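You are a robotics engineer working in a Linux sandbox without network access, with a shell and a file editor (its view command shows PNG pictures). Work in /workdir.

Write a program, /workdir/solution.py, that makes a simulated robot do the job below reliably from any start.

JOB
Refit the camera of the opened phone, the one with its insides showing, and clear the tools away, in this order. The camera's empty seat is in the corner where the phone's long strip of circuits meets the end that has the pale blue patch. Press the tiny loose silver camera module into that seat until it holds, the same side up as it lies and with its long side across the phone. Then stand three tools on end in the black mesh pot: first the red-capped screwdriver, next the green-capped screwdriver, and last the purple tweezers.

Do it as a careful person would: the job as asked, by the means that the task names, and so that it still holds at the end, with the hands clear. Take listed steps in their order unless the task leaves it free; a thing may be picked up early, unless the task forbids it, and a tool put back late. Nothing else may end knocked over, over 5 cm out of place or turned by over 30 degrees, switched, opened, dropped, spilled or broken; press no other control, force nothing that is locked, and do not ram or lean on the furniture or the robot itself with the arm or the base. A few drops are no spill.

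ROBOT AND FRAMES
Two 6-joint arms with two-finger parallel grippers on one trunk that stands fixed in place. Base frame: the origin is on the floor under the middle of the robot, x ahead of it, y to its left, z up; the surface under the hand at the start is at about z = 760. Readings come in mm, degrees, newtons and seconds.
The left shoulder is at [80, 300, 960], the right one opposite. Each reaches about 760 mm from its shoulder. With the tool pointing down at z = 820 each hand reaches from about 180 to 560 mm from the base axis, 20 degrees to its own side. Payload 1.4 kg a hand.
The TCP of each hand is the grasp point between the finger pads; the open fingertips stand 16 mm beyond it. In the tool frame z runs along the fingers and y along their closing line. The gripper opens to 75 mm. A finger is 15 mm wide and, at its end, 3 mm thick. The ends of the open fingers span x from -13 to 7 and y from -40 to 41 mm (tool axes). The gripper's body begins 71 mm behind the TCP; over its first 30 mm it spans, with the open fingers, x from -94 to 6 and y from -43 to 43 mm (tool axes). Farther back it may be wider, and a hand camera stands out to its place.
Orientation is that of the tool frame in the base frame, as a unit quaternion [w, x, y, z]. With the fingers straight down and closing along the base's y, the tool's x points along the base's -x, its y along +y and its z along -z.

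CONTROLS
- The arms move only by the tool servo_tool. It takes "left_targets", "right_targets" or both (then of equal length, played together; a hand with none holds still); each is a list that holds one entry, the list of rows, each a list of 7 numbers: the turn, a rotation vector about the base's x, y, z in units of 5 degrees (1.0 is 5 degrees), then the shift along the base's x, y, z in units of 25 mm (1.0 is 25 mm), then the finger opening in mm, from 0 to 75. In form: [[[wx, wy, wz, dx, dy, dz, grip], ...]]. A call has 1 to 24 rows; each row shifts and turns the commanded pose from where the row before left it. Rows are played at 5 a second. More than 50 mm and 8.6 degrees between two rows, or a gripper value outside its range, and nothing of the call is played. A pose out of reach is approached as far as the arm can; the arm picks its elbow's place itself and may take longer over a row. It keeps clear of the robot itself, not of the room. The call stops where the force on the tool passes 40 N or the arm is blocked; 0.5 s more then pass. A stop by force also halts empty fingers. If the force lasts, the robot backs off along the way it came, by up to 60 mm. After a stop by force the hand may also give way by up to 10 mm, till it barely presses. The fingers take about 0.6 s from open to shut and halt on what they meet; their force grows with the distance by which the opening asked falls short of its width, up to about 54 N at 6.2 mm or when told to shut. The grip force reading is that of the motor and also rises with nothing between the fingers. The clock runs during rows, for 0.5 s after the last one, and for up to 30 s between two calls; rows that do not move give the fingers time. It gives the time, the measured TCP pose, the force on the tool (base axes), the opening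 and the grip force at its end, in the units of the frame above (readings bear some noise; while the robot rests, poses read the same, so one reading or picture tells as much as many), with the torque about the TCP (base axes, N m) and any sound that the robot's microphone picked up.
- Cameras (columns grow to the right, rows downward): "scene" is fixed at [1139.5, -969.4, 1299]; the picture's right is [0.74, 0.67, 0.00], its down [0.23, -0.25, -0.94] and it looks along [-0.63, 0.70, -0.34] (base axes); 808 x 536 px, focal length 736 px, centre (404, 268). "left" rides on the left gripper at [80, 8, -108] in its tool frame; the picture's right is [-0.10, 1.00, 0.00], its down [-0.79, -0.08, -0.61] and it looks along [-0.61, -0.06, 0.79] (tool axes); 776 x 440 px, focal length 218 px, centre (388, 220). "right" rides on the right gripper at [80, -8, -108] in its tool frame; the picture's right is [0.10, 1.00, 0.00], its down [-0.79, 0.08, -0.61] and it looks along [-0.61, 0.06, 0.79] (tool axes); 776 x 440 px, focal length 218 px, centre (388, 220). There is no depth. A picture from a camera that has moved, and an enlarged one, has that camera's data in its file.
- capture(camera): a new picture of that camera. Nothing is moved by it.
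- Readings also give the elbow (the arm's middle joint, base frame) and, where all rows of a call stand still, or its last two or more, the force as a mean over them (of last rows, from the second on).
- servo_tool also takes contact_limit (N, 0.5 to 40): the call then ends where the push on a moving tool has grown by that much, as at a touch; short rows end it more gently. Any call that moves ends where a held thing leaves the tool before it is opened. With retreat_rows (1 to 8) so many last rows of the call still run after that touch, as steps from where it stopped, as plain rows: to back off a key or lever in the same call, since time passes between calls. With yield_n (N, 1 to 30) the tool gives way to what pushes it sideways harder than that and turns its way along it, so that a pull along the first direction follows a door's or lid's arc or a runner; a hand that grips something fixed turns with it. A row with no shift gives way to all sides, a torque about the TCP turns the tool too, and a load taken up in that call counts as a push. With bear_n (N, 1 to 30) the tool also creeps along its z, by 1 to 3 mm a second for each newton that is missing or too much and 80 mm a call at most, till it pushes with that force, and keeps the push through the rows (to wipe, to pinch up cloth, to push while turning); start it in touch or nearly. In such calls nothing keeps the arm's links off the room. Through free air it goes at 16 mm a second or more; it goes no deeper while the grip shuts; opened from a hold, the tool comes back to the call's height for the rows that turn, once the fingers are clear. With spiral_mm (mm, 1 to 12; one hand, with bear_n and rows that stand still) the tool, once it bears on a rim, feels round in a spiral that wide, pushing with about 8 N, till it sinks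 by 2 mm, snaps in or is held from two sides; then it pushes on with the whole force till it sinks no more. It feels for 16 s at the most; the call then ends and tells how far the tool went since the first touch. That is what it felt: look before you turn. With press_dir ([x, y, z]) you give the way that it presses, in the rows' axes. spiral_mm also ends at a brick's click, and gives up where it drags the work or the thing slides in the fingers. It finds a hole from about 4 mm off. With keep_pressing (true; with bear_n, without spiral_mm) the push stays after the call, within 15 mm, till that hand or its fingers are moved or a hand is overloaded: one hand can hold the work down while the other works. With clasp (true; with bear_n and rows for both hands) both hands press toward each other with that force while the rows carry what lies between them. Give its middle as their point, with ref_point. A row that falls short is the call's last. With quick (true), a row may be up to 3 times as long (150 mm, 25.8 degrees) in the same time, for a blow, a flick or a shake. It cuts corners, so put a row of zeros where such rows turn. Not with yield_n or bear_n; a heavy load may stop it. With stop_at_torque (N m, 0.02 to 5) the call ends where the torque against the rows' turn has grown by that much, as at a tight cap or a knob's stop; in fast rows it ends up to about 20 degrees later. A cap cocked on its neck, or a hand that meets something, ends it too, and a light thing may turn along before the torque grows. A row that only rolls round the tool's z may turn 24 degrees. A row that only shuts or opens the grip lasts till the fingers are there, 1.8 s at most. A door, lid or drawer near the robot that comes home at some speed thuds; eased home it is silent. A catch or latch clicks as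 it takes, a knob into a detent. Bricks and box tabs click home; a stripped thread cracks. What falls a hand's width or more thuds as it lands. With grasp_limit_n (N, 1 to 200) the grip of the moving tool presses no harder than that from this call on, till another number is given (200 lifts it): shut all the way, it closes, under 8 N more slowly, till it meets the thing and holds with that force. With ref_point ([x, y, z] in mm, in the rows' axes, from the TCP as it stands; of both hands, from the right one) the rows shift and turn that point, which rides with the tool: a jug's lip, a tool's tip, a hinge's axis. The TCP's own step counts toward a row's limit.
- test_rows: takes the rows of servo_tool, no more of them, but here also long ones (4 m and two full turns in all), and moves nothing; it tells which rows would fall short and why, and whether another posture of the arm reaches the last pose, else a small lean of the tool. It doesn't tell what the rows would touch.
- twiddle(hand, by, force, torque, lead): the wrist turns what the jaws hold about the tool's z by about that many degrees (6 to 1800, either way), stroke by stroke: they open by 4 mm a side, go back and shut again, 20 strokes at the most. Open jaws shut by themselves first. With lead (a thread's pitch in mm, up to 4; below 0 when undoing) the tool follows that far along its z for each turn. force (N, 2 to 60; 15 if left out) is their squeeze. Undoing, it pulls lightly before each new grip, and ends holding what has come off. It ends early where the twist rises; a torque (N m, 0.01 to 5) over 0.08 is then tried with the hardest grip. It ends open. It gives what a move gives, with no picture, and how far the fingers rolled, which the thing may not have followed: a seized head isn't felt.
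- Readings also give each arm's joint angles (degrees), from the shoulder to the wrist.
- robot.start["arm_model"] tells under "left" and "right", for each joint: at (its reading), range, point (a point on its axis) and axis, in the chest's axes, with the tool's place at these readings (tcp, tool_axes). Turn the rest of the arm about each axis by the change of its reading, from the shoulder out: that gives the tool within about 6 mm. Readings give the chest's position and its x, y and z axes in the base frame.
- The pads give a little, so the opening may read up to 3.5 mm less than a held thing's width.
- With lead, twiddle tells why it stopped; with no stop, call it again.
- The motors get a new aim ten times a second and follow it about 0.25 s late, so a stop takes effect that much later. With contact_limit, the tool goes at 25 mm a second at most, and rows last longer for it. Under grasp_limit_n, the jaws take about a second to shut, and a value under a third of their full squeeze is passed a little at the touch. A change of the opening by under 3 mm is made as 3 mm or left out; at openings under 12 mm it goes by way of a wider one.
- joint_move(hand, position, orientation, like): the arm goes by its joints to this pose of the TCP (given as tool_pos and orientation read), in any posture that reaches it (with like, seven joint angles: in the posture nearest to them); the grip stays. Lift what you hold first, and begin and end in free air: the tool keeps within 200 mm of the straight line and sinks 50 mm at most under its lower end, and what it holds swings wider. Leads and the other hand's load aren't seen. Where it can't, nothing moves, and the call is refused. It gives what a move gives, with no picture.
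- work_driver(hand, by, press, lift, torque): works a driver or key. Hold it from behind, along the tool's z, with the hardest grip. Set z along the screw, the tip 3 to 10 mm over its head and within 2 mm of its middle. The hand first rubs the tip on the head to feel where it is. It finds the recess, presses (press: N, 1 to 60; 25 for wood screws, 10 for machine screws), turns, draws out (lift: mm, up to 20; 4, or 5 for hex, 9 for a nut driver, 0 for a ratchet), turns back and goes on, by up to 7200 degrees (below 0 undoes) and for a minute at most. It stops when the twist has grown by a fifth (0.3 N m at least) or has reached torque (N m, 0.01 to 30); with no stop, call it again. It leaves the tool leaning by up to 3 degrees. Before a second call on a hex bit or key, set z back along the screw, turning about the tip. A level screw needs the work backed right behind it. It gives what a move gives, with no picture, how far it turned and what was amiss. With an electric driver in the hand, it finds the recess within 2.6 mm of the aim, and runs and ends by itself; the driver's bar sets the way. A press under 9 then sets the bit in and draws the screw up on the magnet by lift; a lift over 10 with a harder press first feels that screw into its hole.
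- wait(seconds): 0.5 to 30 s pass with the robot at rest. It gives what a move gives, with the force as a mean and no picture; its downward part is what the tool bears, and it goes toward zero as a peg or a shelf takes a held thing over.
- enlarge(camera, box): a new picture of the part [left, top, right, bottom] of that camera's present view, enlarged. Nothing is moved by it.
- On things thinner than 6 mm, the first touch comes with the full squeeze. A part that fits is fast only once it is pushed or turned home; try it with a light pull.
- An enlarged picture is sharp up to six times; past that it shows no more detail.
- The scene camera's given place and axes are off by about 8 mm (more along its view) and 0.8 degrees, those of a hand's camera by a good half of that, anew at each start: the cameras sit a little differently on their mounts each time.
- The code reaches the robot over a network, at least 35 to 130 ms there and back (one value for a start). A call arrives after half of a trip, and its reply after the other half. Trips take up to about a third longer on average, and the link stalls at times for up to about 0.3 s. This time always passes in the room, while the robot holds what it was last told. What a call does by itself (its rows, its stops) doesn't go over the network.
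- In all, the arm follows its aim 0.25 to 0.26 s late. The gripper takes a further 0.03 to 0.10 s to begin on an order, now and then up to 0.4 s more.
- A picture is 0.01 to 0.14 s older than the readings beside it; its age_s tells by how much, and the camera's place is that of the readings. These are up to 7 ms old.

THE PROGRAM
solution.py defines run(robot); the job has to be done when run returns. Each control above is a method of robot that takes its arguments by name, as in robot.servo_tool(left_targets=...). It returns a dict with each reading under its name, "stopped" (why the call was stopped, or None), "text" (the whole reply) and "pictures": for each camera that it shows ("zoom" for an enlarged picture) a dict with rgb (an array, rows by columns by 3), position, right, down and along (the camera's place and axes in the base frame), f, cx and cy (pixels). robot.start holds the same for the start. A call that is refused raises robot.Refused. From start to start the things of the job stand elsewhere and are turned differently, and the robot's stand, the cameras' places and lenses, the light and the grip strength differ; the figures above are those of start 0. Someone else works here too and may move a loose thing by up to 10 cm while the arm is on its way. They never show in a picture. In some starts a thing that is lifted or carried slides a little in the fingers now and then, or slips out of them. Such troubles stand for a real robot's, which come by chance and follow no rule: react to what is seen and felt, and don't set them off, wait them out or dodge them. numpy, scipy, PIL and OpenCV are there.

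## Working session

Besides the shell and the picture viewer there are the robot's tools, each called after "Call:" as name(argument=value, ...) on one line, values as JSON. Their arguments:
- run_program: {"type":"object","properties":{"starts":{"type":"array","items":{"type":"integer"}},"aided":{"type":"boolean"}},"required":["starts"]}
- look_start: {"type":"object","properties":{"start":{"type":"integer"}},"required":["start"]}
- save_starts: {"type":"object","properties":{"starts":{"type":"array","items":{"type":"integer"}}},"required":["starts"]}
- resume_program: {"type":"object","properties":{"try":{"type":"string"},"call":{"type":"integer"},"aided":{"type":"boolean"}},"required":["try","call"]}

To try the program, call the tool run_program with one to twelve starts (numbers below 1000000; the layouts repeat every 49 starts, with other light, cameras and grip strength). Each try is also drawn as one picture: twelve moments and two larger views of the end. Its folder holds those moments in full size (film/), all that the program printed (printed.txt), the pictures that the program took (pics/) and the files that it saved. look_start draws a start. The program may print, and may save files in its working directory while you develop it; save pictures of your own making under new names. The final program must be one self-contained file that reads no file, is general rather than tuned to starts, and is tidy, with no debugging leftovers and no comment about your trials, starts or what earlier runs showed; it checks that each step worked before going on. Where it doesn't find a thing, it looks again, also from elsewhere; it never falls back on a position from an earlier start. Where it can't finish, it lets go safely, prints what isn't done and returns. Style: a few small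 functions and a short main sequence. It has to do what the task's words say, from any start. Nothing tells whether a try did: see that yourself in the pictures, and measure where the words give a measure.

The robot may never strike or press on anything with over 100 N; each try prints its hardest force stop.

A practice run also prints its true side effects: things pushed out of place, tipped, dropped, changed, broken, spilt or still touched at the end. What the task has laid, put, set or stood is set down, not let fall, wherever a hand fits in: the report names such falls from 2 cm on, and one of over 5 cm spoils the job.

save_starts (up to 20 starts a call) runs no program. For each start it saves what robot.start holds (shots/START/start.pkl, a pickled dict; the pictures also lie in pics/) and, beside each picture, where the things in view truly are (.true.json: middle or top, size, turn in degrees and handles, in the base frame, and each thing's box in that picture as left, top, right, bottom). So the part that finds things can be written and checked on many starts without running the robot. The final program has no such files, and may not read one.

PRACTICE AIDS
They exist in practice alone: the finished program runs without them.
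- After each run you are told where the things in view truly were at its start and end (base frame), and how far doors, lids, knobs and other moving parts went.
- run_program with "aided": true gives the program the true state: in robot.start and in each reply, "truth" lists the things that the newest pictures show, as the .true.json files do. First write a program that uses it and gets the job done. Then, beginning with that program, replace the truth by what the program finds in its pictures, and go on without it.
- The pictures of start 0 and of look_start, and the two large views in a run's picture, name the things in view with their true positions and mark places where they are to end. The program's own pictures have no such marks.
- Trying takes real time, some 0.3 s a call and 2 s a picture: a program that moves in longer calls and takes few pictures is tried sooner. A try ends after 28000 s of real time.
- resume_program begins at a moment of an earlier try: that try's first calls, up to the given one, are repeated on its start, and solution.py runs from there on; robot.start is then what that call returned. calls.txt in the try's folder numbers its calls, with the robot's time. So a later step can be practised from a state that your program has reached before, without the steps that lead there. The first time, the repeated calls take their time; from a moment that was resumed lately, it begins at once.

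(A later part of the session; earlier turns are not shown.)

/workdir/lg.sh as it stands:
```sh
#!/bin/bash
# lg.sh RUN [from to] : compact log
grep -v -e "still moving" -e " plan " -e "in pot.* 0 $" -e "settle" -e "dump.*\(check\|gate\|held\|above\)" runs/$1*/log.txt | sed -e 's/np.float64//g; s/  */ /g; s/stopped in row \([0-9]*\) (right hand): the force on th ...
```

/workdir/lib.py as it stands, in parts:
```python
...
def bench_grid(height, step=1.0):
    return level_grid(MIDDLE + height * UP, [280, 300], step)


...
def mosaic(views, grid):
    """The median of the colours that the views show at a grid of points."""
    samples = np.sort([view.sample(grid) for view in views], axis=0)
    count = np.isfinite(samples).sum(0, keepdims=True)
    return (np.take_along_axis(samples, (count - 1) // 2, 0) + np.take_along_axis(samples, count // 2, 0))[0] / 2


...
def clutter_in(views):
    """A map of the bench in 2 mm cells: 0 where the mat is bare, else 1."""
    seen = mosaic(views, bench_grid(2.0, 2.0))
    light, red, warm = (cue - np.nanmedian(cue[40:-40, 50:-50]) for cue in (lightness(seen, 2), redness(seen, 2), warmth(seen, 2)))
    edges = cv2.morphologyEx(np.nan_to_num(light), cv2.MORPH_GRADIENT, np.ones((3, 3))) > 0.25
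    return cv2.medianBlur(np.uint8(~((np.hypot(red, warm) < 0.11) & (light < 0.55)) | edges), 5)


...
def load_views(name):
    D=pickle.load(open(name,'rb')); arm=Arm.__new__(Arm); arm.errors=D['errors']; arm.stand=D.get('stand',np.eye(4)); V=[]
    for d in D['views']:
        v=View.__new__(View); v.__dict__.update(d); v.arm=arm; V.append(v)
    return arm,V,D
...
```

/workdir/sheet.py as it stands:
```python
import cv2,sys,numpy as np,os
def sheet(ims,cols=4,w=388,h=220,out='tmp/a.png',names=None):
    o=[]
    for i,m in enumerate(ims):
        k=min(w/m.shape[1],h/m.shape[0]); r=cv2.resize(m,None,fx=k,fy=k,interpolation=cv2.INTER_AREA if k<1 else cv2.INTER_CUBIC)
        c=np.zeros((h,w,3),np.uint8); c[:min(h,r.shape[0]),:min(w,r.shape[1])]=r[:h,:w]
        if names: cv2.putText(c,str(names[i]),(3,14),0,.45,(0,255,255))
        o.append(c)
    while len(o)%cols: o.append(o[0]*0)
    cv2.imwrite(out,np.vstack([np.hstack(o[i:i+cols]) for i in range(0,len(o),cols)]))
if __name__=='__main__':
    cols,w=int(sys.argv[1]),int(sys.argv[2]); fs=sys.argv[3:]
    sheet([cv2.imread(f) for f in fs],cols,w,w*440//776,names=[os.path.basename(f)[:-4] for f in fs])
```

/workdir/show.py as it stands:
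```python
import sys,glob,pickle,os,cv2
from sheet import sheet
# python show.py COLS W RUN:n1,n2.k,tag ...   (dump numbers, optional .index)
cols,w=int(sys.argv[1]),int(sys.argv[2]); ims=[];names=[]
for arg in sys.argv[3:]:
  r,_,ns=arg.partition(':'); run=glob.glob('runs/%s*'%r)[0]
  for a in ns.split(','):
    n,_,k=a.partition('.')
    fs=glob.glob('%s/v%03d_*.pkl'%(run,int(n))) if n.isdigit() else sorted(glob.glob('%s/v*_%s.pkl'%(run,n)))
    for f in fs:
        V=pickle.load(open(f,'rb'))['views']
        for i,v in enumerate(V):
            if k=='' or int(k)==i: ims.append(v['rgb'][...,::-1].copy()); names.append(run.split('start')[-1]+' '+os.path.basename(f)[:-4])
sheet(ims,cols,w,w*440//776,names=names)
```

Call:
run_program(starts=[50,52,100,110])

```text
start 50: the program ran to its end; ended at 569 s after 413 calls; force stops 0; side effects: none; picture: runs/018_start50/film.png
truly, at the start (base frame, mm): opened phone middle [437.0, -137.0, 763.0], turned 45.0 degrees; red-capped screwdriver middle [478.0, -267.0, 766.0], turned 87.0 degrees; pen pot middle [605.0, -201.0, 809.0], turned 5.0 degrees; green-capped screwdriver middle [482.0, -310.0, 766.0], turned 87.0 degrees; purple tweezers middle [603.0, -313.0, 766.0], turned 39.0 degrees; steel pry card middle [463.0, -310.0, 760.0], turned -138.0 degrees; heating plate switch middle [463.0, -418.0, 780.0], turned to -11.0 degrees (shut -11.0, open 11.0); green swivel cap middle [543.0, -302.0, 770.0], turned to -2.9 degrees (shut 0.0, open 360.0); red swivel cap middle [539.0, -259.0, 770.0], turned to -2.9 degrees (shut 0.0, open 360.0); steel tweezers leg middle [548.0, -329.0, 763.0], turned to -0.0 degrees (shut 0.0, open 1.0); steel tweezers middle [543.0, -325.0, 763.0],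 turned -154.0 degrees; camera module middle [540.0, -170.0, 761.0], turned -82.0 degrees; purple tweezers leg middle [599.0, -313.0, 766.0], turned to -0.0 degrees (shut 0.0, open 1.0); tape roll middle [616.0, -370.0, 770.0], turned -160.0 degrees; heating plate dial middle [464.0, -541.0, 788.0], turned to 0.0 degrees (shut 0.0, open 240.0); bubble wrap middle [632.0, -366.0, 761.0], its own corners [[583.0, -314.0, 761.0], [577.0, -410.0, 761.0], [681.0, -418.0, 761.0], [687.0, -322.0, 761.0]], 100% lying open
truly, at the end (base frame, mm): opened phone middle [437.0, -137.0, 763.0], turned 45.0 degrees; red-capped screwdriver middle [619.0, -191.0, 819.0], turned 106.0 degrees; pen pot middle [606.0, -201.0, 809.0], turned 5.0 degrees; green-capped screwdriver middle [608.0, -196.0, 813.0], turned -100.0 degrees; purple tweezers middle [603.0, -202.0, 819.0], turned -164.0 degrees; steel pry card middle [463.0, -311.0, 760.0], turned -138.0 degrees; camera module middle [376.0, -173.0, 763.0], turned -135.0 degrees; heating plate switch middle [463.0, -418.0, 780.0], turned to -11.0 degrees (shut -11.0, open 11.0); steel tweezers leg middle [548.0, -329.0, 763.0], turned to -0.0 degrees (shut 0.0, open 1.0); steel tweezers middle [543.0, -325.0, 763.0], turned -154.0 degrees; purple tweezers leg middle [605.0, -204.0, 821.0], turned to -0.0 degrees (shut 0.0, open 1.0); white phone middle [506.0, 79.0, 765.0], turned -85.0 degrees; yellowed phone case middle [506.0, 79.0, 765.0], turned -85.0 degrees; green swivel cap middle [640.0, -209.0, 865.0], turned to -8.8 degrees (shut 0.0, open 360.0); red swivel cap middle [634.0, -173.0, 877.0], turned to -0.7 degrees (shut 0.0, open 360.0); tape roll middle [616.0, -370.0, 770.0], turned -160.0 degrees
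truly, parts that move: heating plate switch turns from -11 (shut) to 11 (open) degrees: -11 at the start, -11 to -11 on the way, -11 at the end; green swivel cap turns from 0 (shut) to 360 (open) degrees: -2.9 at the start, -11.1 to -1.9 on the way, -8.8 at the end; red swivel cap turns from 0 (shut) to 360 (open) degrees: -2.9 at the start, -4.2 to 3.1 on the way, -0.7 at the end; steel tweezers leg turns from 0 (shut) to 1 (open) degrees: -0 at the start, -0 to -0 on the way, -0 at the end; purple tweezers leg turns from 0 (shut) to 1 (open) degrees: -0 at the start, -0 to 1.1 on the way, -0 at the end; heating plate dial turns from 0 (shut) to 240 (open) degrees: 0 at the start, 0 to 0 on the way, 0 at the end; white phone side key slides from 0 (shut) to 1 (open) mm: -0 at the start, -0 to -0 on the way, -0 at the end; opened phone side key slides from 0 (shut) to 1 (open) mm: -0 at the start, -0 to -0 on the way, -0 at the end
The job is done.

start 52: the program ran to its end; ended at 683 s after 474 calls; force stops 0; side effects: none; picture: runs/018_start52/film.png
truly, at the start (base frame, mm): opened phone middle [477.0, -140.0, 763.0], turned 21.0 degrees; red-capped screwdriver middle [528.0, -267.0, 766.0], turned 87.0 degrees; pen pot middle [666.0, -122.0, 809.0], turned 70.0 degrees; green-capped screwdriver middle [532.0, -310.0, 766.0], turned 87.0 degrees; purple tweezers middle [653.0, -313.0, 766.0], turned 39.0 degrees; steel pry card middle [513.0, -310.0, 760.0], turned -138.0 degrees; heating plate switch middle [513.0, -418.0, 780.0], turned to -11.0 degrees (shut -11.0, open 11.0); opened phone side key middle [426.0, -119.0, 764.0], slid to -0.0 (shut 0.0, open 1.0); green swivel cap middle [593.0, -302.0, 770.0], turned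 to -2.9 degrees (shut 0.0, open 360.0); red swivel cap middle [589.0, -259.0, 770.0], turned to -2.9 degrees (shut 0.0, open 360.0); steel tweezers leg middle [598.0, -329.0, 763.0], turned to -0.0 degrees (shut 0.0, open 1.0); steel tweezers middle [593.0, -325.0, 763.0], turned -154.0 degrees; camera module middle [590.0, -170.0, 761.0], turned -82.0 degrees; purple tweezers leg middle [649.0, -313.0, 766.0], turned to -0.0 degrees (shut 0.0, open 1.0); heating plate dial middle [514.0, -541.0, 788.0], turned to 0.0 degrees (shut 0.0, open 240.0); used phone battery middle [450.0, -555.0, 762.0], turned -94.0 degrees
truly, at the end (base frame, mm): opened phone middle [477.0, -140.0, 763.0], turned 21.0 degrees; red-capped screwdriver middle [528.0, -267.0, 766.0], turned 87.0 degrees; pen pot middle [666.0, -122.0, 809.0], turned 70.0 degrees; green-capped screwdriver middle [532.0, -310.0, 766.0], turned 87.0 degrees; purple tweezers middle [653.0, -313.0, 766.0], turned 39.0 degrees; steel pry card middle [513.0, -310.0, 760.0], turned -138.0 degrees; heating plate switch middle [513.0, -418.0, 780.0], turned to -11.0 degrees (shut -11.0, open 11.0); opened phone side key middle [426.0, -119.0, 764.0], slid to -0.0 (shut 0.0, open 1.0); green swivel cap middle [593.0, -302.0, 770.0], turned to -2.9 degrees (shut 0.0, open 360.0); red swivel cap middle [589.0, -259.0, 770.0], turned to -2.9 degrees (shut 0.0, open 360.0); steel tweezers leg middle [598.0, -329.0, 763.0], turned to -0.0 degrees (shut 0.0, open 1.0); steel tweezers middle [593.0, -325.0, 763.0], turned -154.0 degrees; camera module middle [579.0, -188.0, 761.0], turned -81.0 degrees; white phone middle [556.0, 79.0, 765.0], turned -85.0 degrees; yellowed phone case middle [556.0, 79.0, 765.0], turned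 -85.0 degrees; heating plate dial middle [514.0, -541.0, 788.0], turned to 0.0 degrees (shut 0.0, open 240.0)
truly, parts that move: heating plate switch turns from -11 (shut) to 11 (open) degrees: -11 at the start, -11 to -11 on the way, -11 at the end; opened phone side key slides from 0 (shut) to 1 (open) mm: -0 at the start, -0 to -0 on the way, -0 at the end; green swivel cap turns from 0 (shut) to 360 (open) degrees: -2.9 at the start, -2.9 to -2.9 on the way, -2.9 at the end; red swivel cap turns from 0 (shut) to 360 (open) degrees: -2.9 at the start, -2.9 to -2.9 on the way, -2.9 at the end; steel tweezers leg turns from 0 (shut) to 1 (open) degrees: -0 at the start, -0 to -0 on the way, -0 at the end; purple tweezers leg turns from 0 (shut) to 1 (open) degrees: -0 at the start, -0 to -0 on the way, -0 at the end; heating plate dial turns from 0 (shut) to 240 (open) degrees: 0 at the start, 0 to 0 on the way, 0 at the end; white phone side key slides from 0 (shut) to 1 (open) mm: -0 at the start, -0 to -0 on the way, -0 at the end
the camera module has been moved
the camera module has been moved
the fingers missed the camera module
the camera module has been moved
the camera module has been moved
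the camera module has been moved
the camera module has been moved
the camera module has been moved
the camera module has been moved
the camera module has been moved
the fingers missed the camera module
the camera module has been moved
the camera module has been moved
Not done: refit the camera; stand the red-capped screwdriver in the pot; stand the green-capped screwdriver in the pot; stand the purple tweezers in the pot

start 100: the program ran to its end; ended at 692 s after 484 calls; force stops 0; side effects: none; picture: runs/018_start100/film.png
truly, at the start (base frame, mm): opened phone middle [333.0, -148.0, 763.0], turned -142.0 degrees; red-capped screwdriver middle [378.0, -267.0, 766.0], turned 87.0 degrees; pen pot middle [518.0, -181.0, 809.0], turned -61.0 degrees; green-capped screwdriver middle [382.0, -310.0, 766.0], turned 87.0 degrees; purple tweezers middle [503.0, -313.0, 766.0], turned 39.0 degrees; green swivel cap middle [443.0, -302.0, 770.0], turned to -2.9 degrees (shut 0.0, open 360.0); steel pry card middle [363.0, -310.0, 760.0], turned -138.0 degrees; red swivel cap middle [439.0, -259.0, 770.0], turned to -2.9 degrees (shut 0.0, open 360.0); steel tweezers leg middle [448.0, -329.0, 763.0], turned to -0.0 degrees (shut 0.0, open 1.0); steel tweezers middle [443.0, -325.0, 763.0], turned -154.0 degrees; purple tweezers leg middle [499.0, -313.0, 766.0], turned to -0.0 degrees (shut 0.0, open 1.0); heating plate switch middle [363.0, -418.0, 780.0], turned to -11.0 degrees (shut -11.0, open 11.0); tape roll middle [516.0, -370.0, 770.0], turned -160.0 degrees; camera module middle [440.0, -170.0, 761.0], turned -82.0 degrees; bubble wrap middle [532.0, -366.0, 761.0], its own corners [[483.0, -314.0, 761.0], [477.0, -410.0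, 761.0], [581.0, -418.0, 761.0], [587.0, -322.0, 761.0]], 100% lying open; screen heating plate middle [461.0, -494.0, 771.0], turned -93.0 degrees
truly, at the end (base frame, mm): opened phone middle [334.0, -148.0, 763.0], turned -142.0 degrees; red-capped screwdriver middle [523.0, -161.0, 820.0], turned -61.0 degrees; pen pot middle [519.0, -181.0, 809.0], turned -61.0 degrees; green-capped screwdriver middle [521.0, -179.0, 813.0], turned 46.0 degrees; purple tweezers middle [514.0, -174.0, 818.0], turned -148.0 degrees; steel pry card middle [363.0, -310.0, 760.0], turned -138.0 degrees; steel tweezers leg middle [448.0, -329.0, 763.0], turned to -0.0 degrees (shut 0.0, open 1.0); steel tweezers middle [443.0, -325.0, 763.0], turned -154.0 degrees; green swivel cap middle [549.0, -201.0, 864.0], turned to -6.4 degrees (shut 0.0, open 360.0); heating plate switch middle [363.0, -418.0, 780.0], turned to -11.0 degrees (shut -11.0, open 11.0); purple tweezers leg middle [516.0, -176.0, 821.0], turned to -0.0 degrees (shut 0.0, open 1.0); red swivel cap middle [527.0, -143.0, 879.0], turned to 7.5 degrees (shut 0.0, open 360.0); tape roll middle [525.0, -371.0, 770.0], turned -166.0 degrees; opened phone side key middle [389.0, -153.0, 764.0], slid to -0.0 (shut 0.0, open 1.0); bubble wrap middle [532.0, -366.0, 761.0], its own corners [[483.0, -315.0, 761.0], [477.0, -410.0, 761.0], [581.0, -418.0, 761.0], [587.0, -322.0, 761.0]], 100% lying open; white phone middle [406.0, 79.0, 765.0], turned -85.0 degrees
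truly, parts that move: green swivel cap turns from 0 (shut) to 360 (open) degrees: -2.9 at the start, -6.4 to -2.6 on the way, -6.4 at the end; red swivel cap turns from 0 (shut) to 360 (open) degrees: -2.9 at the start, -3.1 to 7.5 on the way, 7.5 at the end; steel tweezers leg turns from 0 (shut) to 1 (open) degrees: -0 at the start, -0 to -0 on the way, -0 at the end; purple tweezers leg turns from 0 (shut) to 1 (open) degrees: -0 at the start, -0 to 1.1 on the way, -0 at the end; heating plate switch turns from -11 (shut) to 11 (open) degrees: -11 at the start, -11 to -11 on the way, -11 at the end; heating plate dial turns from 0 (shut) to 240 (open) degrees: 0 at the start, 0 to 0 on the way, 0 at the end; cracked black phone side key slides from 0 (shut) to 1 (open) mm: -0 at the start, -0 to -0 on the way, -0 at the end; opened phone side key slides from 0 (shut) to 1 (open) mm: -0 at the start, -0 to -0 on the way, -0 at the end
the module has not snapped in
The job is done.

start 110: the program ran to its end; ended at 566 s after 399 calls; force stops 0; side effects: none; picture: runs/018_start110/film.png
truly, at the start (base frame, mm): opened phone middle [326.0, -203.0, 763.0], turned 110.0 degrees; red-capped screwdriver middle [378.0, -317.0, 766.0], turned 87.0 degrees; pen pot middle [519.0, -222.0, 809.0], turned 29.0 degrees; green-capped screwdriver middle [382.0, -360.0, 766.0], turned 87.0 degrees; purple tweezers middle [503.0, -363.0, 766.0], turned 39.0 degrees; red swivel cap middle [439.0, -309.0, 770.0], turned to -2.9 degrees (shut 0.0, open 360.0); green swivel cap middle [443.0, -352.0, 770.0], turned to -2.9 degrees (shut 0.0, open 360.0); steel pry card middle [363.0, -360.0, 760.0], turned -138.0 degrees; steel tweezers middle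 [443.0, -375.0, 763.0], turned -154.0 degrees; steel tweezers leg middle [448.0, -379.0, 763.0], turned to -0.0 degrees (shut 0.0, open 1.0); camera module middle [440.0, -220.0, 761.0], turned -82.0 degrees; opened phone side key middle [304.0, -254.0, 764.0], slid to -0.0 (shut 0.0, open 1.0); purple tweezers leg middle [499.0, -363.0, 766.0], turned to -0.0 degrees (shut 0.0, open 1.0); heating plate switch middle [363.0, -468.0, 780.0], turned to -11.0 degrees (shut -11.0, open 11.0); tape roll middle [516.0, -420.0, 770.0], turned -160.0 degrees; bubble wrap middle [532.0, -416.0, 761.0], its own corners [[483.0, -364.0, 761.0], [477.0, -460.0, 761.0], [581.0, -468.0, 761.0], [587.0, -372.0, 761.0]], 100% lying open
truly, at the end (base frame, mm): opened phone middle [326.0, -203.0, 763.0], turned 110.0 degrees; red-capped screwdriver middle [525.0, -209.0, 817.0], turned 57.0 degrees; pen pot middle [520.0, -222.0, 809.0], turned 29.0 degrees; green-capped screwdriver middle [533.0, -230.0, 818.0], turned -29.0 degrees; purple tweezers middle [521.0, -222.0, 816.0], turned 179.0 degrees; green swivel cap middle [554.0, -242.0, 876.0], turned to 55.7 degrees (shut 0.0, open 360.0); purple tweezers leg middle [522.0, -225.0, 818.0], turned to -0.0 degrees (shut 0.0, open 1.0); red swivel cap middle [540.0, -188.0, 873.0], turned to -1.0 degrees (shut 0.0, open 360.0); camera module middle [332.0, -274.0, 763.0], turned 111.0 degrees; steel pry card middle [363.0, -360.0, 760.0], turned -138.0 degrees; steel tweezers middle [443.0, -375.0, 763.0], turned -154.0 degrees; steel tweezers leg middle [448.0, -379.0, 763.0], turned to -0.0 degrees (shut 0.0, open 1.0); heating plate switch middle [363.0, -468.0, 780.0], turned to -11.0 degrees (shut -11.0, open 11.0);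 tape roll middle [516.0, -420.0, 770.0], turned -160.0 degrees; bubble wrap middle [532.0, -416.0, 761.0], its own corners [[483.0, -365.0, 761.0], [477.0, -460.0, 761.0], [580.0, -467.0, 761.0], [587.0, -372.0, 761.0]], 100% lying open; white phone middle [406.0, 29.0, 765.0], turned -85.0 degrees
truly, parts that move: red swivel cap turns from 0 (shut) to 360 (open) degrees: -2.9 at the start, -5.6 to 0.2 on the way, -1 at the end; green swivel cap turns from 0 (shut) to 360 (open) degrees: -2.9 at the start, -2.9 to 63 on the way, 55.7 at the end; steel tweezers leg turns from 0 (shut) to 1 (open) degrees: -0 at the start, -0 to -0 on the way, -0 at the end; opened phone side key slides from 0 (shut) to 1 (open) mm: -0 at the start, -0 to -0 on the way, -0 at the end; purple tweezers leg turns from 0 (shut) to 1 (open) degrees: -0 at the start, -0 to 1.1 on the way, -0 at the end; heating plate switch turns from -11 (shut) to 11 (open) degrees: -11 at the start, -11 to -11 on the way, -11 at the end; white phone side key slides from 0 (shut) to 1 (open) mm: -0 at the start, -0 to -0 on the way, -0 at the end; cracked black phone side key slides from 0 (shut) to 1 (open) mm: -0 at the start, -0 to -0 on the way, -0 at the end
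stopped in row 6 (right hand): the held thing left the tool
The job is done.
```

```bash
cd /workdir; ./lg.sh 018_start52 | grep -v -e "dump" -e "find pot" -e "find phone" -e "bared" -e "in seat" | head -60; python show.py 4 390 018_start52:gate,held
```

```text
89 find module [ 574.86 -162.25 763. ] yaw 8.5 0.81
89 grip [-4.55 0. 14.47] yaw 180.0 (36, 10, 22) goal [ 565. -180. 763.] yaw 8.5 False
100 gate camera module [1.18 1.29 0. ] yaw 0.0 0.97
104 bear 3 tip [ 579.75 -159.71 763.21] w 22.0 [-3.3, -0.9, 5.2] []
104 touch [ 0.32 0.58 -1.28]
107 shut [3.83 1.57 0.2 ] 9.3
108 shut later [3.83 1.57 0.2 ] 9.3
108 travel 785.0 [ 560.5 -180.67 797.47] yaw -171.5
114 bear 2 tip [ 571.62 -177.86 764.42] w 9.3 [-0.5, -0.2, 3.1] []
140 find module [ 563.73 -180.77 763. ] yaw 10.1 0.8
140 grip [ 0. 0. 13.] yaw 90.0 (0, 16, 28) goal [ 392.68 -139.7 772. ] yaw 111.5 True
153 gate camera module [-0. -0. 0.] yaw 0.0 0.0
153 TROUBLE the camera module has been moved [] [ 563.61 -183.43 805.95] yaw 100.2 28.3
178 find module [ 563.86 -180.98 763. ] yaw 9.2 0.79
178 grip [ 0. 0. 13.] yaw 90.0 (0, 16, 28) goal [ 392.7 -139.68 772. ] yaw 111.5 True
194 gate camera module [0. 0. 0.] yaw -0.0 0.0
194 TROUBLE the camera module has been moved [] [ 563.27 -185.56 803.63] yaw 98.9 28.3
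221 find module [ 563.21 -180.98 763. ] yaw 9.2 0.84
221 grip [ 0. 0. 13.] yaw 90.0 (0, 16, 28) goal [ 392.35 -139.56 772. ] yaw 111.5 True
235 gate camera module [-3.18 0.37 0. ] yaw -1.0 0.66
241 bear 3 tip [ 559.42 -179.34 762.36] w 28.1 [8.6, 1.0, 4.1] []
241 touch [-0.6 2.12 2.36]
244 shut [2.01 1.56 3.51] 0.0
245 shut later [2.01 1.56 3.51] 0.0
248 TROUBLE the fingers missed the camera module [] [ 558.93 -180.76 801. ] yaw 99.2 12.0
274 find module [ 563.83 -181.31 763. ] yaw 8.2 0.81
274 grip [ 0. 0. 13.] yaw 90.0 (0, 16, 28) goal [ 392.94 -139.85 772. ] yaw 111.4 True
288 gate camera module [0. 0. 0.] yaw -0.0 0.0
288 TROUBLE the camera module has been moved [] [ 563.46 -185.62 807.68] yaw 98.0 27.9
314 find module [ 563.57 -181.14 763. ] yaw 9.2 0.77
314 grip [ 0. 0. 13.] yaw 90.0 (0, 16, 28) goal [ 392.52 -139.41 772. ] yaw 111.3 True
327 gate camera module [0. 0. 0.] yaw -0.0 0.0
327 TROUBLE the camera module has been moved [] [ 565.54 -185.58 803.32] yaw 98.9 27.9
356 find module [ 563.7 -181.38 763. ] yaw 9.2 0.81
356 grip [ 0. 0. 13.] yaw 90.0 (0, 16, 28) goal [ 392.64 -139.62 772. ] yaw 111.2 True
369 gate camera module [-0. 0. 0.] yaw -0.0 0.0
369 TROUBLE the camera module has been moved [] [ 563.34 -186.2 802.45] yaw 98.6 27.9
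395 find module [ 563.99 -181.14 763. ] yaw 9.1 0.81
395 grip [ 0. 0. 13.] yaw 90.0 (0, 16, 28) goal [ 393.05 -139.56 772. ] yaw 111.4 True
411 gate camera module [ 0. -0. 0.] yaw -0.0 0.0
411 TROUBLE the camera module has been moved [] [ 565.15 -186.1 804.86] yaw 98.9 27.9
439 find module [ 564.32 -180.83 763. ] yaw 8.8 0.83
439 grip [ 0. 0. 13.] yaw 90.0 (0, 16, 28) goal [ 392.97 -139.76 772. ] yaw 111.5 True
454 gate camera module [0. 0. 0.] yaw 0.0 0.0
454 TROUBLE the camera module has been moved [] [ 564.8 -186.14 804.87] yaw 98.7 27.9
482 find module [ 564.26 -181.2 763. ] yaw 10.0 0.8
482 grip [ 0. 0. 13.] yaw 90.0 (0, 16, 28) goal [ 392.92 -140.11 772. ] yaw 111.4 True
495 gate camera module [-0. 0. 0.] yaw -0.0 0.0
495 TROUBLE the camera module has been moved [] [ 563.34 -183. 807.9 ] yaw 100.2 27.9
522 find module [ 563.55 -181.26 763. ] yaw 9.1 0.82
522 grip [ 0. 0. 13.] yaw 90.0 (0, 16, 28) goal [ 392.58 -140.22 772. ] yaw 111.6 True
535 gate camera module [0. 0. 0.] yaw 0.0 0.0
535 TROUBLE the camera module has been moved [] [ 566.86 -185.02 806.41] yaw 99.0 27.9
562 find module [ 563.77 -180.65 763. ] yaw 10.2 0.84
562 grip [ 0. 0. 13.] yaw 90.0 (0, 16, 28) goal [ 392.51 -139.48 772. ] yaw 111.6 True
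575 gate camera module [-2.32 -1.81 0. ] yaw 21.7 0.67
581 bear 3 tip [ 561.23 -179.59 762.78] w 27.9 [2.6, -0.5, 4.6] []
581 touch [-0.26 1.45 2.78]
584 shut [0.34 1.56 2.51] 0.0
586 shut later [0.34 1.56 2.51] 0.0
```

View /workdir/tmp/a.png

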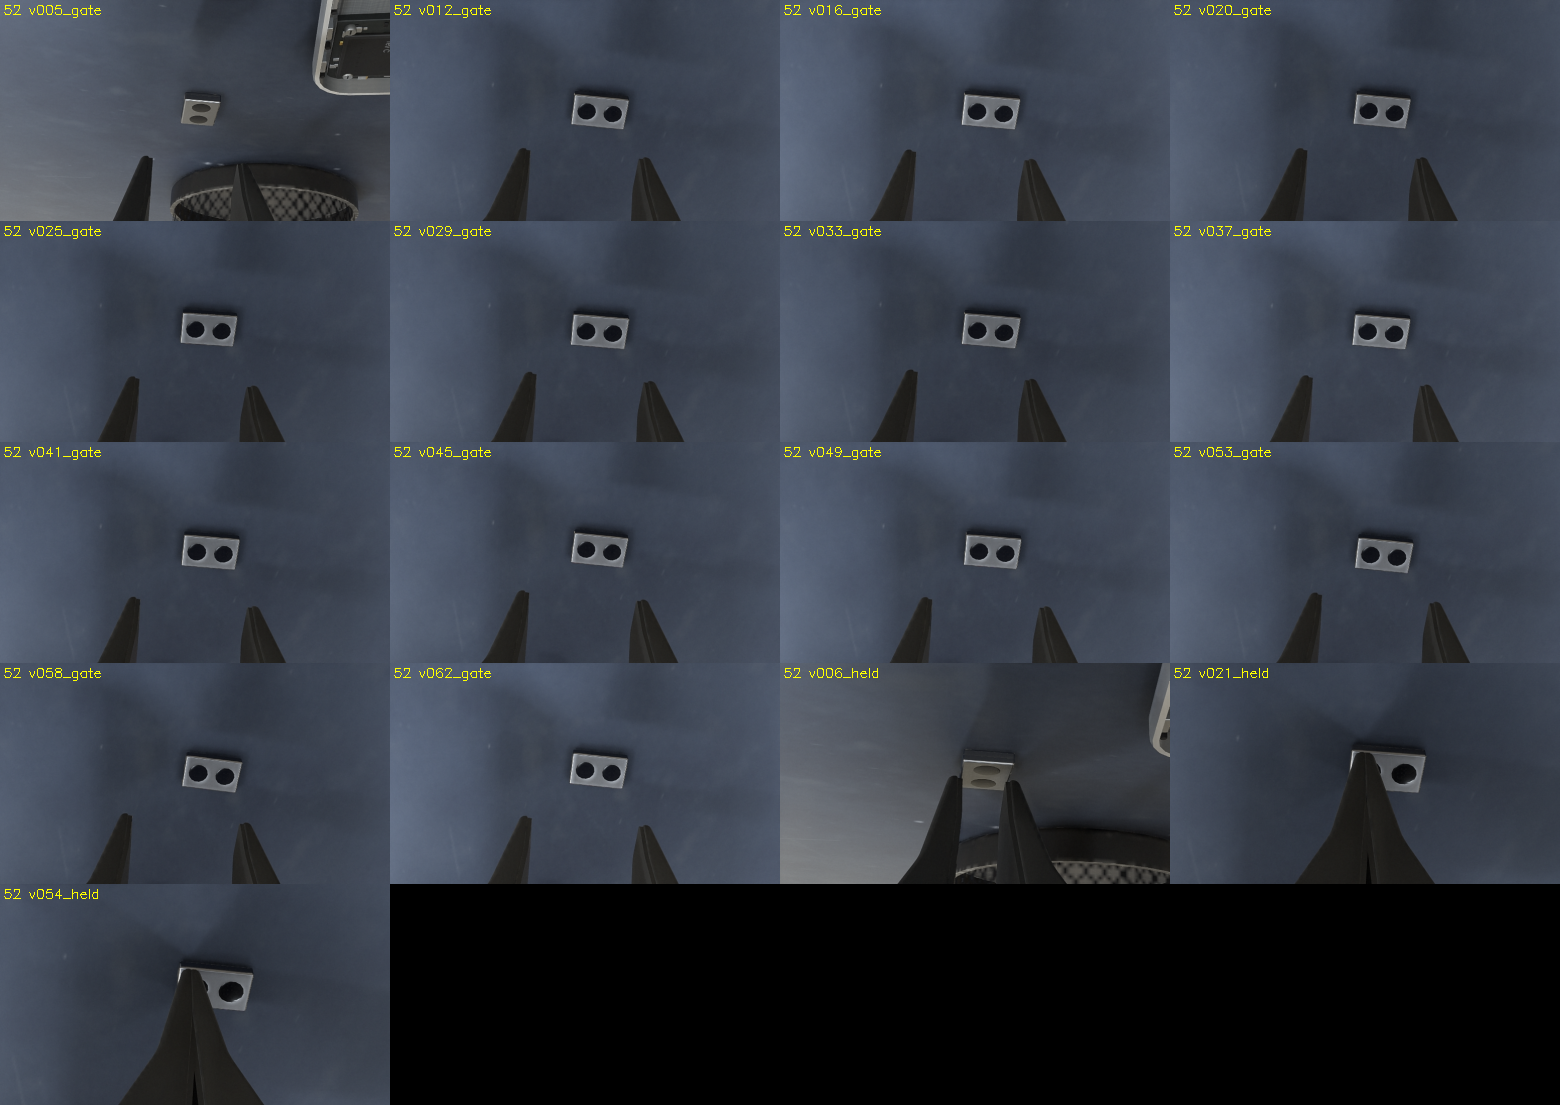

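```bash
cd /workdir; for s in 50 100 110; do echo == $s; ./lg.sh 018_start$s | grep -v -e "dump" -e "find pot" -e "find phone" -e "shut later" -e "travel" -e " above" -e "bear 3 tip.* w [12][0-9]" -e "find " -e "lowered 25" -e " grip " | awk '/bared/{b=b" "$4; next} /in pot/{p=p" "substr($4,1,1)($4=="purple"?$6:$5); next} {print} END{print "bared" b; print "pot" p}' | cut -c1-150; done
```

```text
== 50
89 module in seat [-114.41 -116.14 0. ] yaw -127.0
102 gate camera module [ 2.11 -0.69 0. ] yaw -0.1 0.98
106 touch [ 2.91 0.62 -0.14]
109 shut [ 2.22 -0.76 0.05] 15.6
118 seat [ 371.23 -172.17 761. ] yaw -45.1 0.97 held [-2.68 0.27 13.85] yaw -90.1 [-1.65 -0. 14.03] yaw -90.0 0.95
132 look into 0.98
132 module in seat [-0.4 0.11 3. ] yaw 179.8
132 press [ 371.03 -171.81 780. ] yaw -45.2 0
146 bear 3 tip [ 373.53 -170.98 763.57] w 0.0 [-1.1, 0.2, 5.4] []
149 bear 10 tip [ 373.76 -171.29 762.45] w 0.0 [-3.0, -0.3, 11.6] ['heard: snap']
151 bear 18 tip [ 374.05 -171.74 761.56] w 0.0 [-6.0, -0.9, 19.0] []
154 bear 1 tip [ 374.2 -171.96 762.75] w 0.0 [-0.3, 1.7, 5.5] []
198 gate red [-6.85 -0.29 0. ] yaw 0.4 0.7
204 touch [ 0.82 1.07 -1.7 ]
206 shut [ 0.98 1.54 -1.45] 6.5
215 bear 2 tip [ 497.14 -383.91 762.86] w 6.5 [-3.8, 0.4, 4.9] []
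251 gate red [ 0.26 -0.09 0. ] yaw 0.9 0.75
256 touch [ 1.68 -1.14 -0.93]
258 shut [ 1.28 -1.09 0.55] 6.8
278 lowered 0 [ 0.81 -0.47 -0.15] 6.8 []
278 lowered 0 [ 0.81 -0.47 -0.15] 6.8 []
340 gate green [-0.09 -0.11 0. ] yaw 0.9 0.66
346 touch [ 2.54 -1.71 -0.66]
349 shut [ 3.52 -1.89 3.08] 6.7
375 lowered 0 [-0.2 0.51 -1.61] 6.7 []
375 lowered 0 [-0.2 0.51 -1.61] 6.7 []
440 gate purple tweezers [1.66 2.11 0. ] yaw -0.2 0.7
444 touch [ 1.9 -0.09 -1.79]
447 shut [ 3.2 -0.01 -1.02] 7.4
462 bear 2 tip [ 521.52 -263.65 763.19] w 7.4 [-1.8, -0.2, 3.3] []
505 gate purple tweezers [0.77 0.74 0. ] yaw -0.2 0.91
509 touch [ 0.1 0.12 -0.25]
511 shut [ 0.55 0.06 -0.66] 13.3
534 lowered 0 [0.62 1.5 1.19] 13.1 []
534 lowered 0 [0.62 1.5 1.19] 13.1 []
bared 0 0 0 0 0 0 0 0 0 0 0 0 0 0 0 0 0 0
pot r170 r126 r173 g54 r193 g11 r171 g57 r202 g61 p855
== 100
90 module in seat [64.5 2.57 0. ] yaw 60.0
103 gate camera module [0.73 1.67 0. ] yaw 0.1 0.91
109 touch [ 4.05 1.33 -0.8 ]
112 shut [ 3.09 0.37 -0.61] 15.6
120 bear 2 tip [ 402.12 -182.77 761.36] w 15.6 [-2.0, -0.7, 5.8] []
149 module in seat [ 58.06 -29.57 0. ] yaw 60.3
162 gate camera module [-0.35 1.01 0. ] yaw -0.7 0.97
166 touch [ 0.86 -0.38 -1.01]
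169 shut [ 0.85 -0.05 -1.12] 15.6
180 seat [ 388.62 -114.42 761. ] yaw 128.4 0.93 held [ 0.28 -0.46 13. ] yaw 91.5 [-0. 0. 13.] yaw 90.0 0.98
194 look into 0.99
194 module in seat [ 0.19 -0.77 3. ] yaw 1.0
194 press [ 389.11 -113.79 780. ] yaw -50.6 0
208 bear 3 tip [ 394.37 -109.21 765.62] w 0.0 [-0.4, 0.3, 6.0] []
211 bear 10 tip [ 394.4 -109.41 764.65] w 0.0 [-2.4, -0.2, 12.0] []
214 bear 18 tip [ 395.06 -110.07 763.78] w 0.0 [-5.5, -1.4, 19.7] []
216 bear 30 tip [ 394.61 -110.08 761.61] w 0.0 [-9.6, -3.2, 29.7] []
219 bear 1 tip [ 394.59 -109.36 765.21] w 0.0 [0.0, 2.5, 7.2] []
222 TROUBLE the module has not snapped in [] [ 388.76 -112.84 815.69] yaw -50.2 0.0
253 seek module [ 390.24 -114.64 765. ] yaw 129.6 0.98
253 module in seat [0.34 1.97 2. ] yaw -178.8
253 press [ 390.24 -114.64 781. ] yaw -50.4 0
265 bear 3 tip [ 392.81 -113.14 764.09] w 0.0 [-1.6, -1.3, 5.4] []
267 bear 10 tip [ 393.11 -113.85 762.26] w 0.0 [-4.2, -1.2, 11.4] []
270 bear 18 tip [ 393.33 -114.18 760.86] w 0.0 [-6.8, -1.7, 18.7] ['heard: snap']
273 bear 1 tip [ 393.52 -114.2 762.27] w 0.0 [-0.3, 0.6, 7.5] []
312 gate red [2.6 0.07 0. ] yaw 0.4 0.71
319 touch [ 5.01 -0.06 -1.34]
321 shut [ 4.11 -0.77 -0.83] 8.4
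328 bear 2 tip [ 379.96 -249.26 759.88] w 8.4 [-0.6, 2.0, 2.3] []
364 gate red [1.26 0.02 0. ] yaw -0.1 0.77
368 touch [-1.84 -0.53 -1.14]
371 shut [-2.06 -0.22 -0.82] 6.8
390 lowered 0 [-0.85 0.5 0.43] 6.8 []
390 lowered 0 [-0.85 0.5 0.43] 6.8 []
456 gate green [-1. -0.85 0. ] yaw 0.3 0.64
460 touch [ 0.32 -0.13 -1.38]
463 shut [ 0.17 0.04 -0.82] 6.8
484 lowered 0 [ 0.32 -0.62 0.33] 6.8 []
484 lowered 0 [ 0.32 -0.62 0.33] 6.8 []
556 gate purple tweezers [1.05 1.43 0. ] yaw -0.8 0.73
560 touch [ 3.64 -0.27 -1.96]
563 shut [ 3.83 -0.04 -1.65] 7.6
579 bear 2 tip [ 430.45 -262.66 762.19] w 7.6 [-2.5, -0.9, 4.9] []
623 gate purple tweezers [-0.57 0.74 0. ] yaw 0.7 0.9
629 touch [ 4.49 0.59 -1.12]
632 shut [ 3.06 -0.01 -0.88] 13.7
655 lowered 0 [-0.9 0.5 3.4] 13.3 []
655 lowered 0 [-0.9 0.5 3.4] 13.3 []
bared 0 0 0 0 0 0 0 0 5 5 0 0 0 0 0 0 0 0 0 0
pot r276 r381 r291 g174 r265 g189 r306 g214 r275 g172 p750
== 110
93 module in seat [-119.82 -12.58 0. ] yaw 167.9
107 gate camera module [1.31 1.08 0. ] yaw 0.3 0.93
111 touch [ 0.43 0.26 -2.12]
114 shut [ 0.18 -0.59 -1.21] 15.6
130 seat [ 313.44 -273.51 761. ] yaw -159.6 0.87 held [-5.43 -0.05 13.31] yaw -89.2 [-3.32 -0. 14.12] yaw -90.0 0.83
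141 look into 0.8
141 module in seat [ 0.23 -0.59 3. ] yaw -178.7
141 press [ 313.01 -273.04 780. ] yaw -158.3 0
153 bear 3 tip [ 312.91 -273.32 762.52] w 0.0 [-0.7, -0.2, 5.6] []
155 bear 10 tip [ 313.06 -273.37 760.52] w 0.0 [-1.5, 0.2, 11.7] ['heard: snap']
158 bear 18 tip [ 312.77 -273.45 759.52] w 0.0 [-2.9, -0.3, 18.9] []
161 bear 1 tip [ 312.87 -273.1 761.05] w 0.0 [-0.3, -0.4, 5.9] []
198 gate red [ 2.24 -0.07 0. ] yaw 1.2 0.68
203 touch [ 2.45 0. -2.35]
206 shut [ 2.69 -0.65 -1.73] 6.9
225 lowered 0 [ 0.18 -0.94 0.77] 6.9 []
225 lowered 0 [ 0.18 -0.94 0.77] 6.9 []
291 gate green [-2.76 -0.83 0. ] yaw 0.9 0.63
294 touch [ 0.85 -0.89 -2.19]
297 shut [ 0.01 -1.38 -1.91] 6.9
300 TROUBLE stopped in row 6 (right hand): the held thing left the tool  [ 392.56 -355.43 860.22] yaw -174.7 0.0
330 gate green [-1.82 -0.66 0. ] yaw 1.4 0.69
334 touch [ 1.01 -0.28 -1.94]
336 shut [ 0.66 -0.87 -1.54] 6.6
358 lowered 0 [ 0.3 -0.63 0.7 ] 6.6 []
358 lowered 0 [ 0.3 -0.63 0.7 ] 6.6 []
430 gate purple tweezers [1.44 0.81 0. ] yaw -1.1 0.71
435 touch [ 2.23 -0.13 -2.52]
438 shut [ 1.28 0.26 -2.12] 7.5
450 bear 2 tip [ 395.34 -242.58 761.01] w 7.5 [-0.5, -0.8, 3.2] []
496 gate purple tweezers [ 0.44 -0.83 0. ] yaw 0.8 0.85
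502 touch [ 7.06 -0.19 -1.1 ]
505 shut [ 4.07 0.16 -0.72] 13.2
527 lowered 0 [ 0.17 -0.52 2. ] 13.2 []
527 lowered 0 [ 0.17 -0.52 2. ] 13.2 []
bared 0 0 0 0 36 27 0 0 0 0 0 0 0 0 0 0 0 0
pot r290 r299 r384 r369 g246 r264 g280 r251 g248 r152 g229 p542
```

```bash
cd /workdir; python show.py 3 520 018_start110:seat,into,pressed 018_start100:seat,into,pressed 018_start50:gate
```

```text
(no output)
```

View /workdir/tmp/a.png

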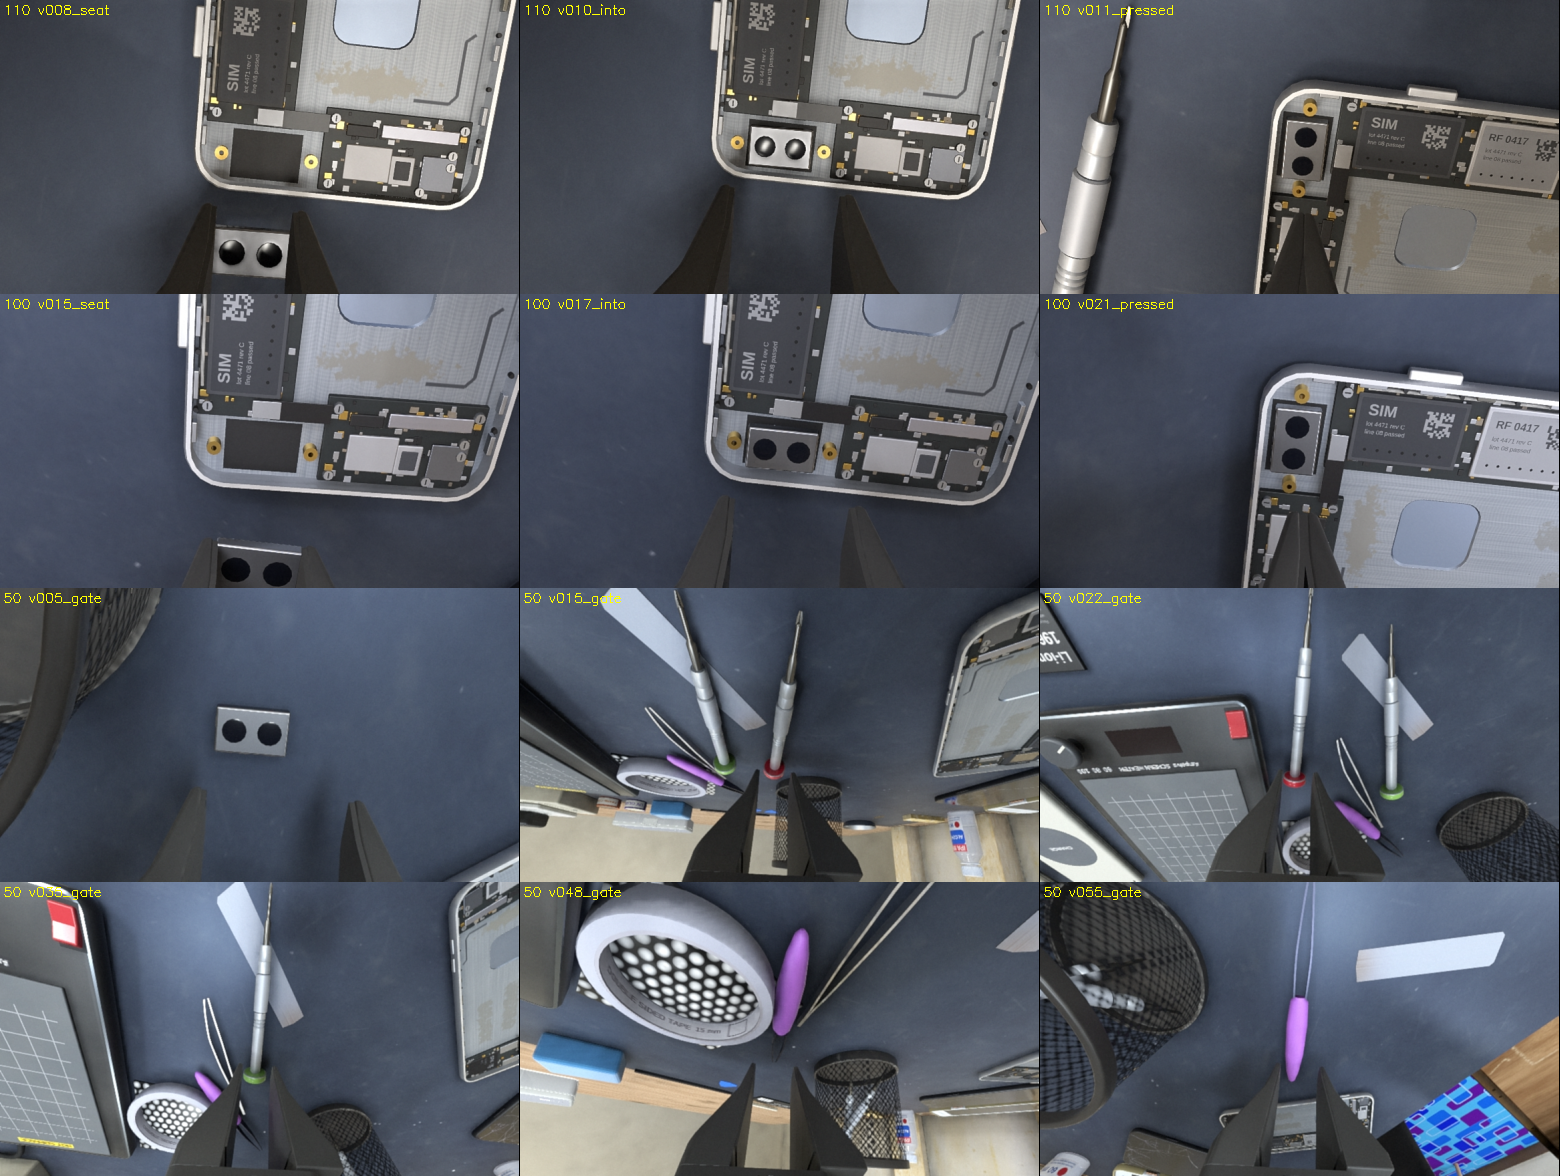

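```bash
cd /workdir; grep -h -e " plan " -e " grip " -e "find red" -e "find pot" runs/018_start50/log.txt | sed 's/np.float64//g; s/  */ /g' | cut -c1-330 | sed -n 4,9p; cat > t_clut2.py <<'E'
from lib import *
from sheet import sheet
import glob
ims=[]
for r,n in [('018_start50',1),('018_start100',3),('018_start110',3)]:
    f=sorted(glob.glob(f'runs/{r}/v*_over.pkl'))[n]; arm,V,D=load_views(f)
    ims+=[np.uint8(np.nan_to_num(mosaic(V,bench_grid(2.0,2.0))))[::-1,::-1,::-1].copy(), cv2.cvtColor(clutter_in(V)[::-1,::-1]*255,cv2.COLOR_GRAY2BGR)]
sheet(ims,6,260,243)
E
python t_clut2.py
```

```text
184 find pot [ 599.36 -200.22 766. ] yaw 0.8 0.9
184 find red-capped screwdriver [ 481.39 -266.54 767. ] yaw -172.3 0.83
184 plan red-capped screwdriver ends [(16, 0), (20, 10)] direct None first [15, 9, 21, 18, 13, 15, 28, 11, 11, 15, 19, 19, 30]
184 grip [-25.45 -0. 10.47] yaw -0.0 (36, 9.5, 22) goal [ 460. -375. 767.] yaw 167.7 False
240 find pot [ 599.23 -200.99 766. ] yaw 0.9 0.91
240 find red-capped screwdriver [ 462.15 -376.49 767. ] yaw 166.7 0.82
```

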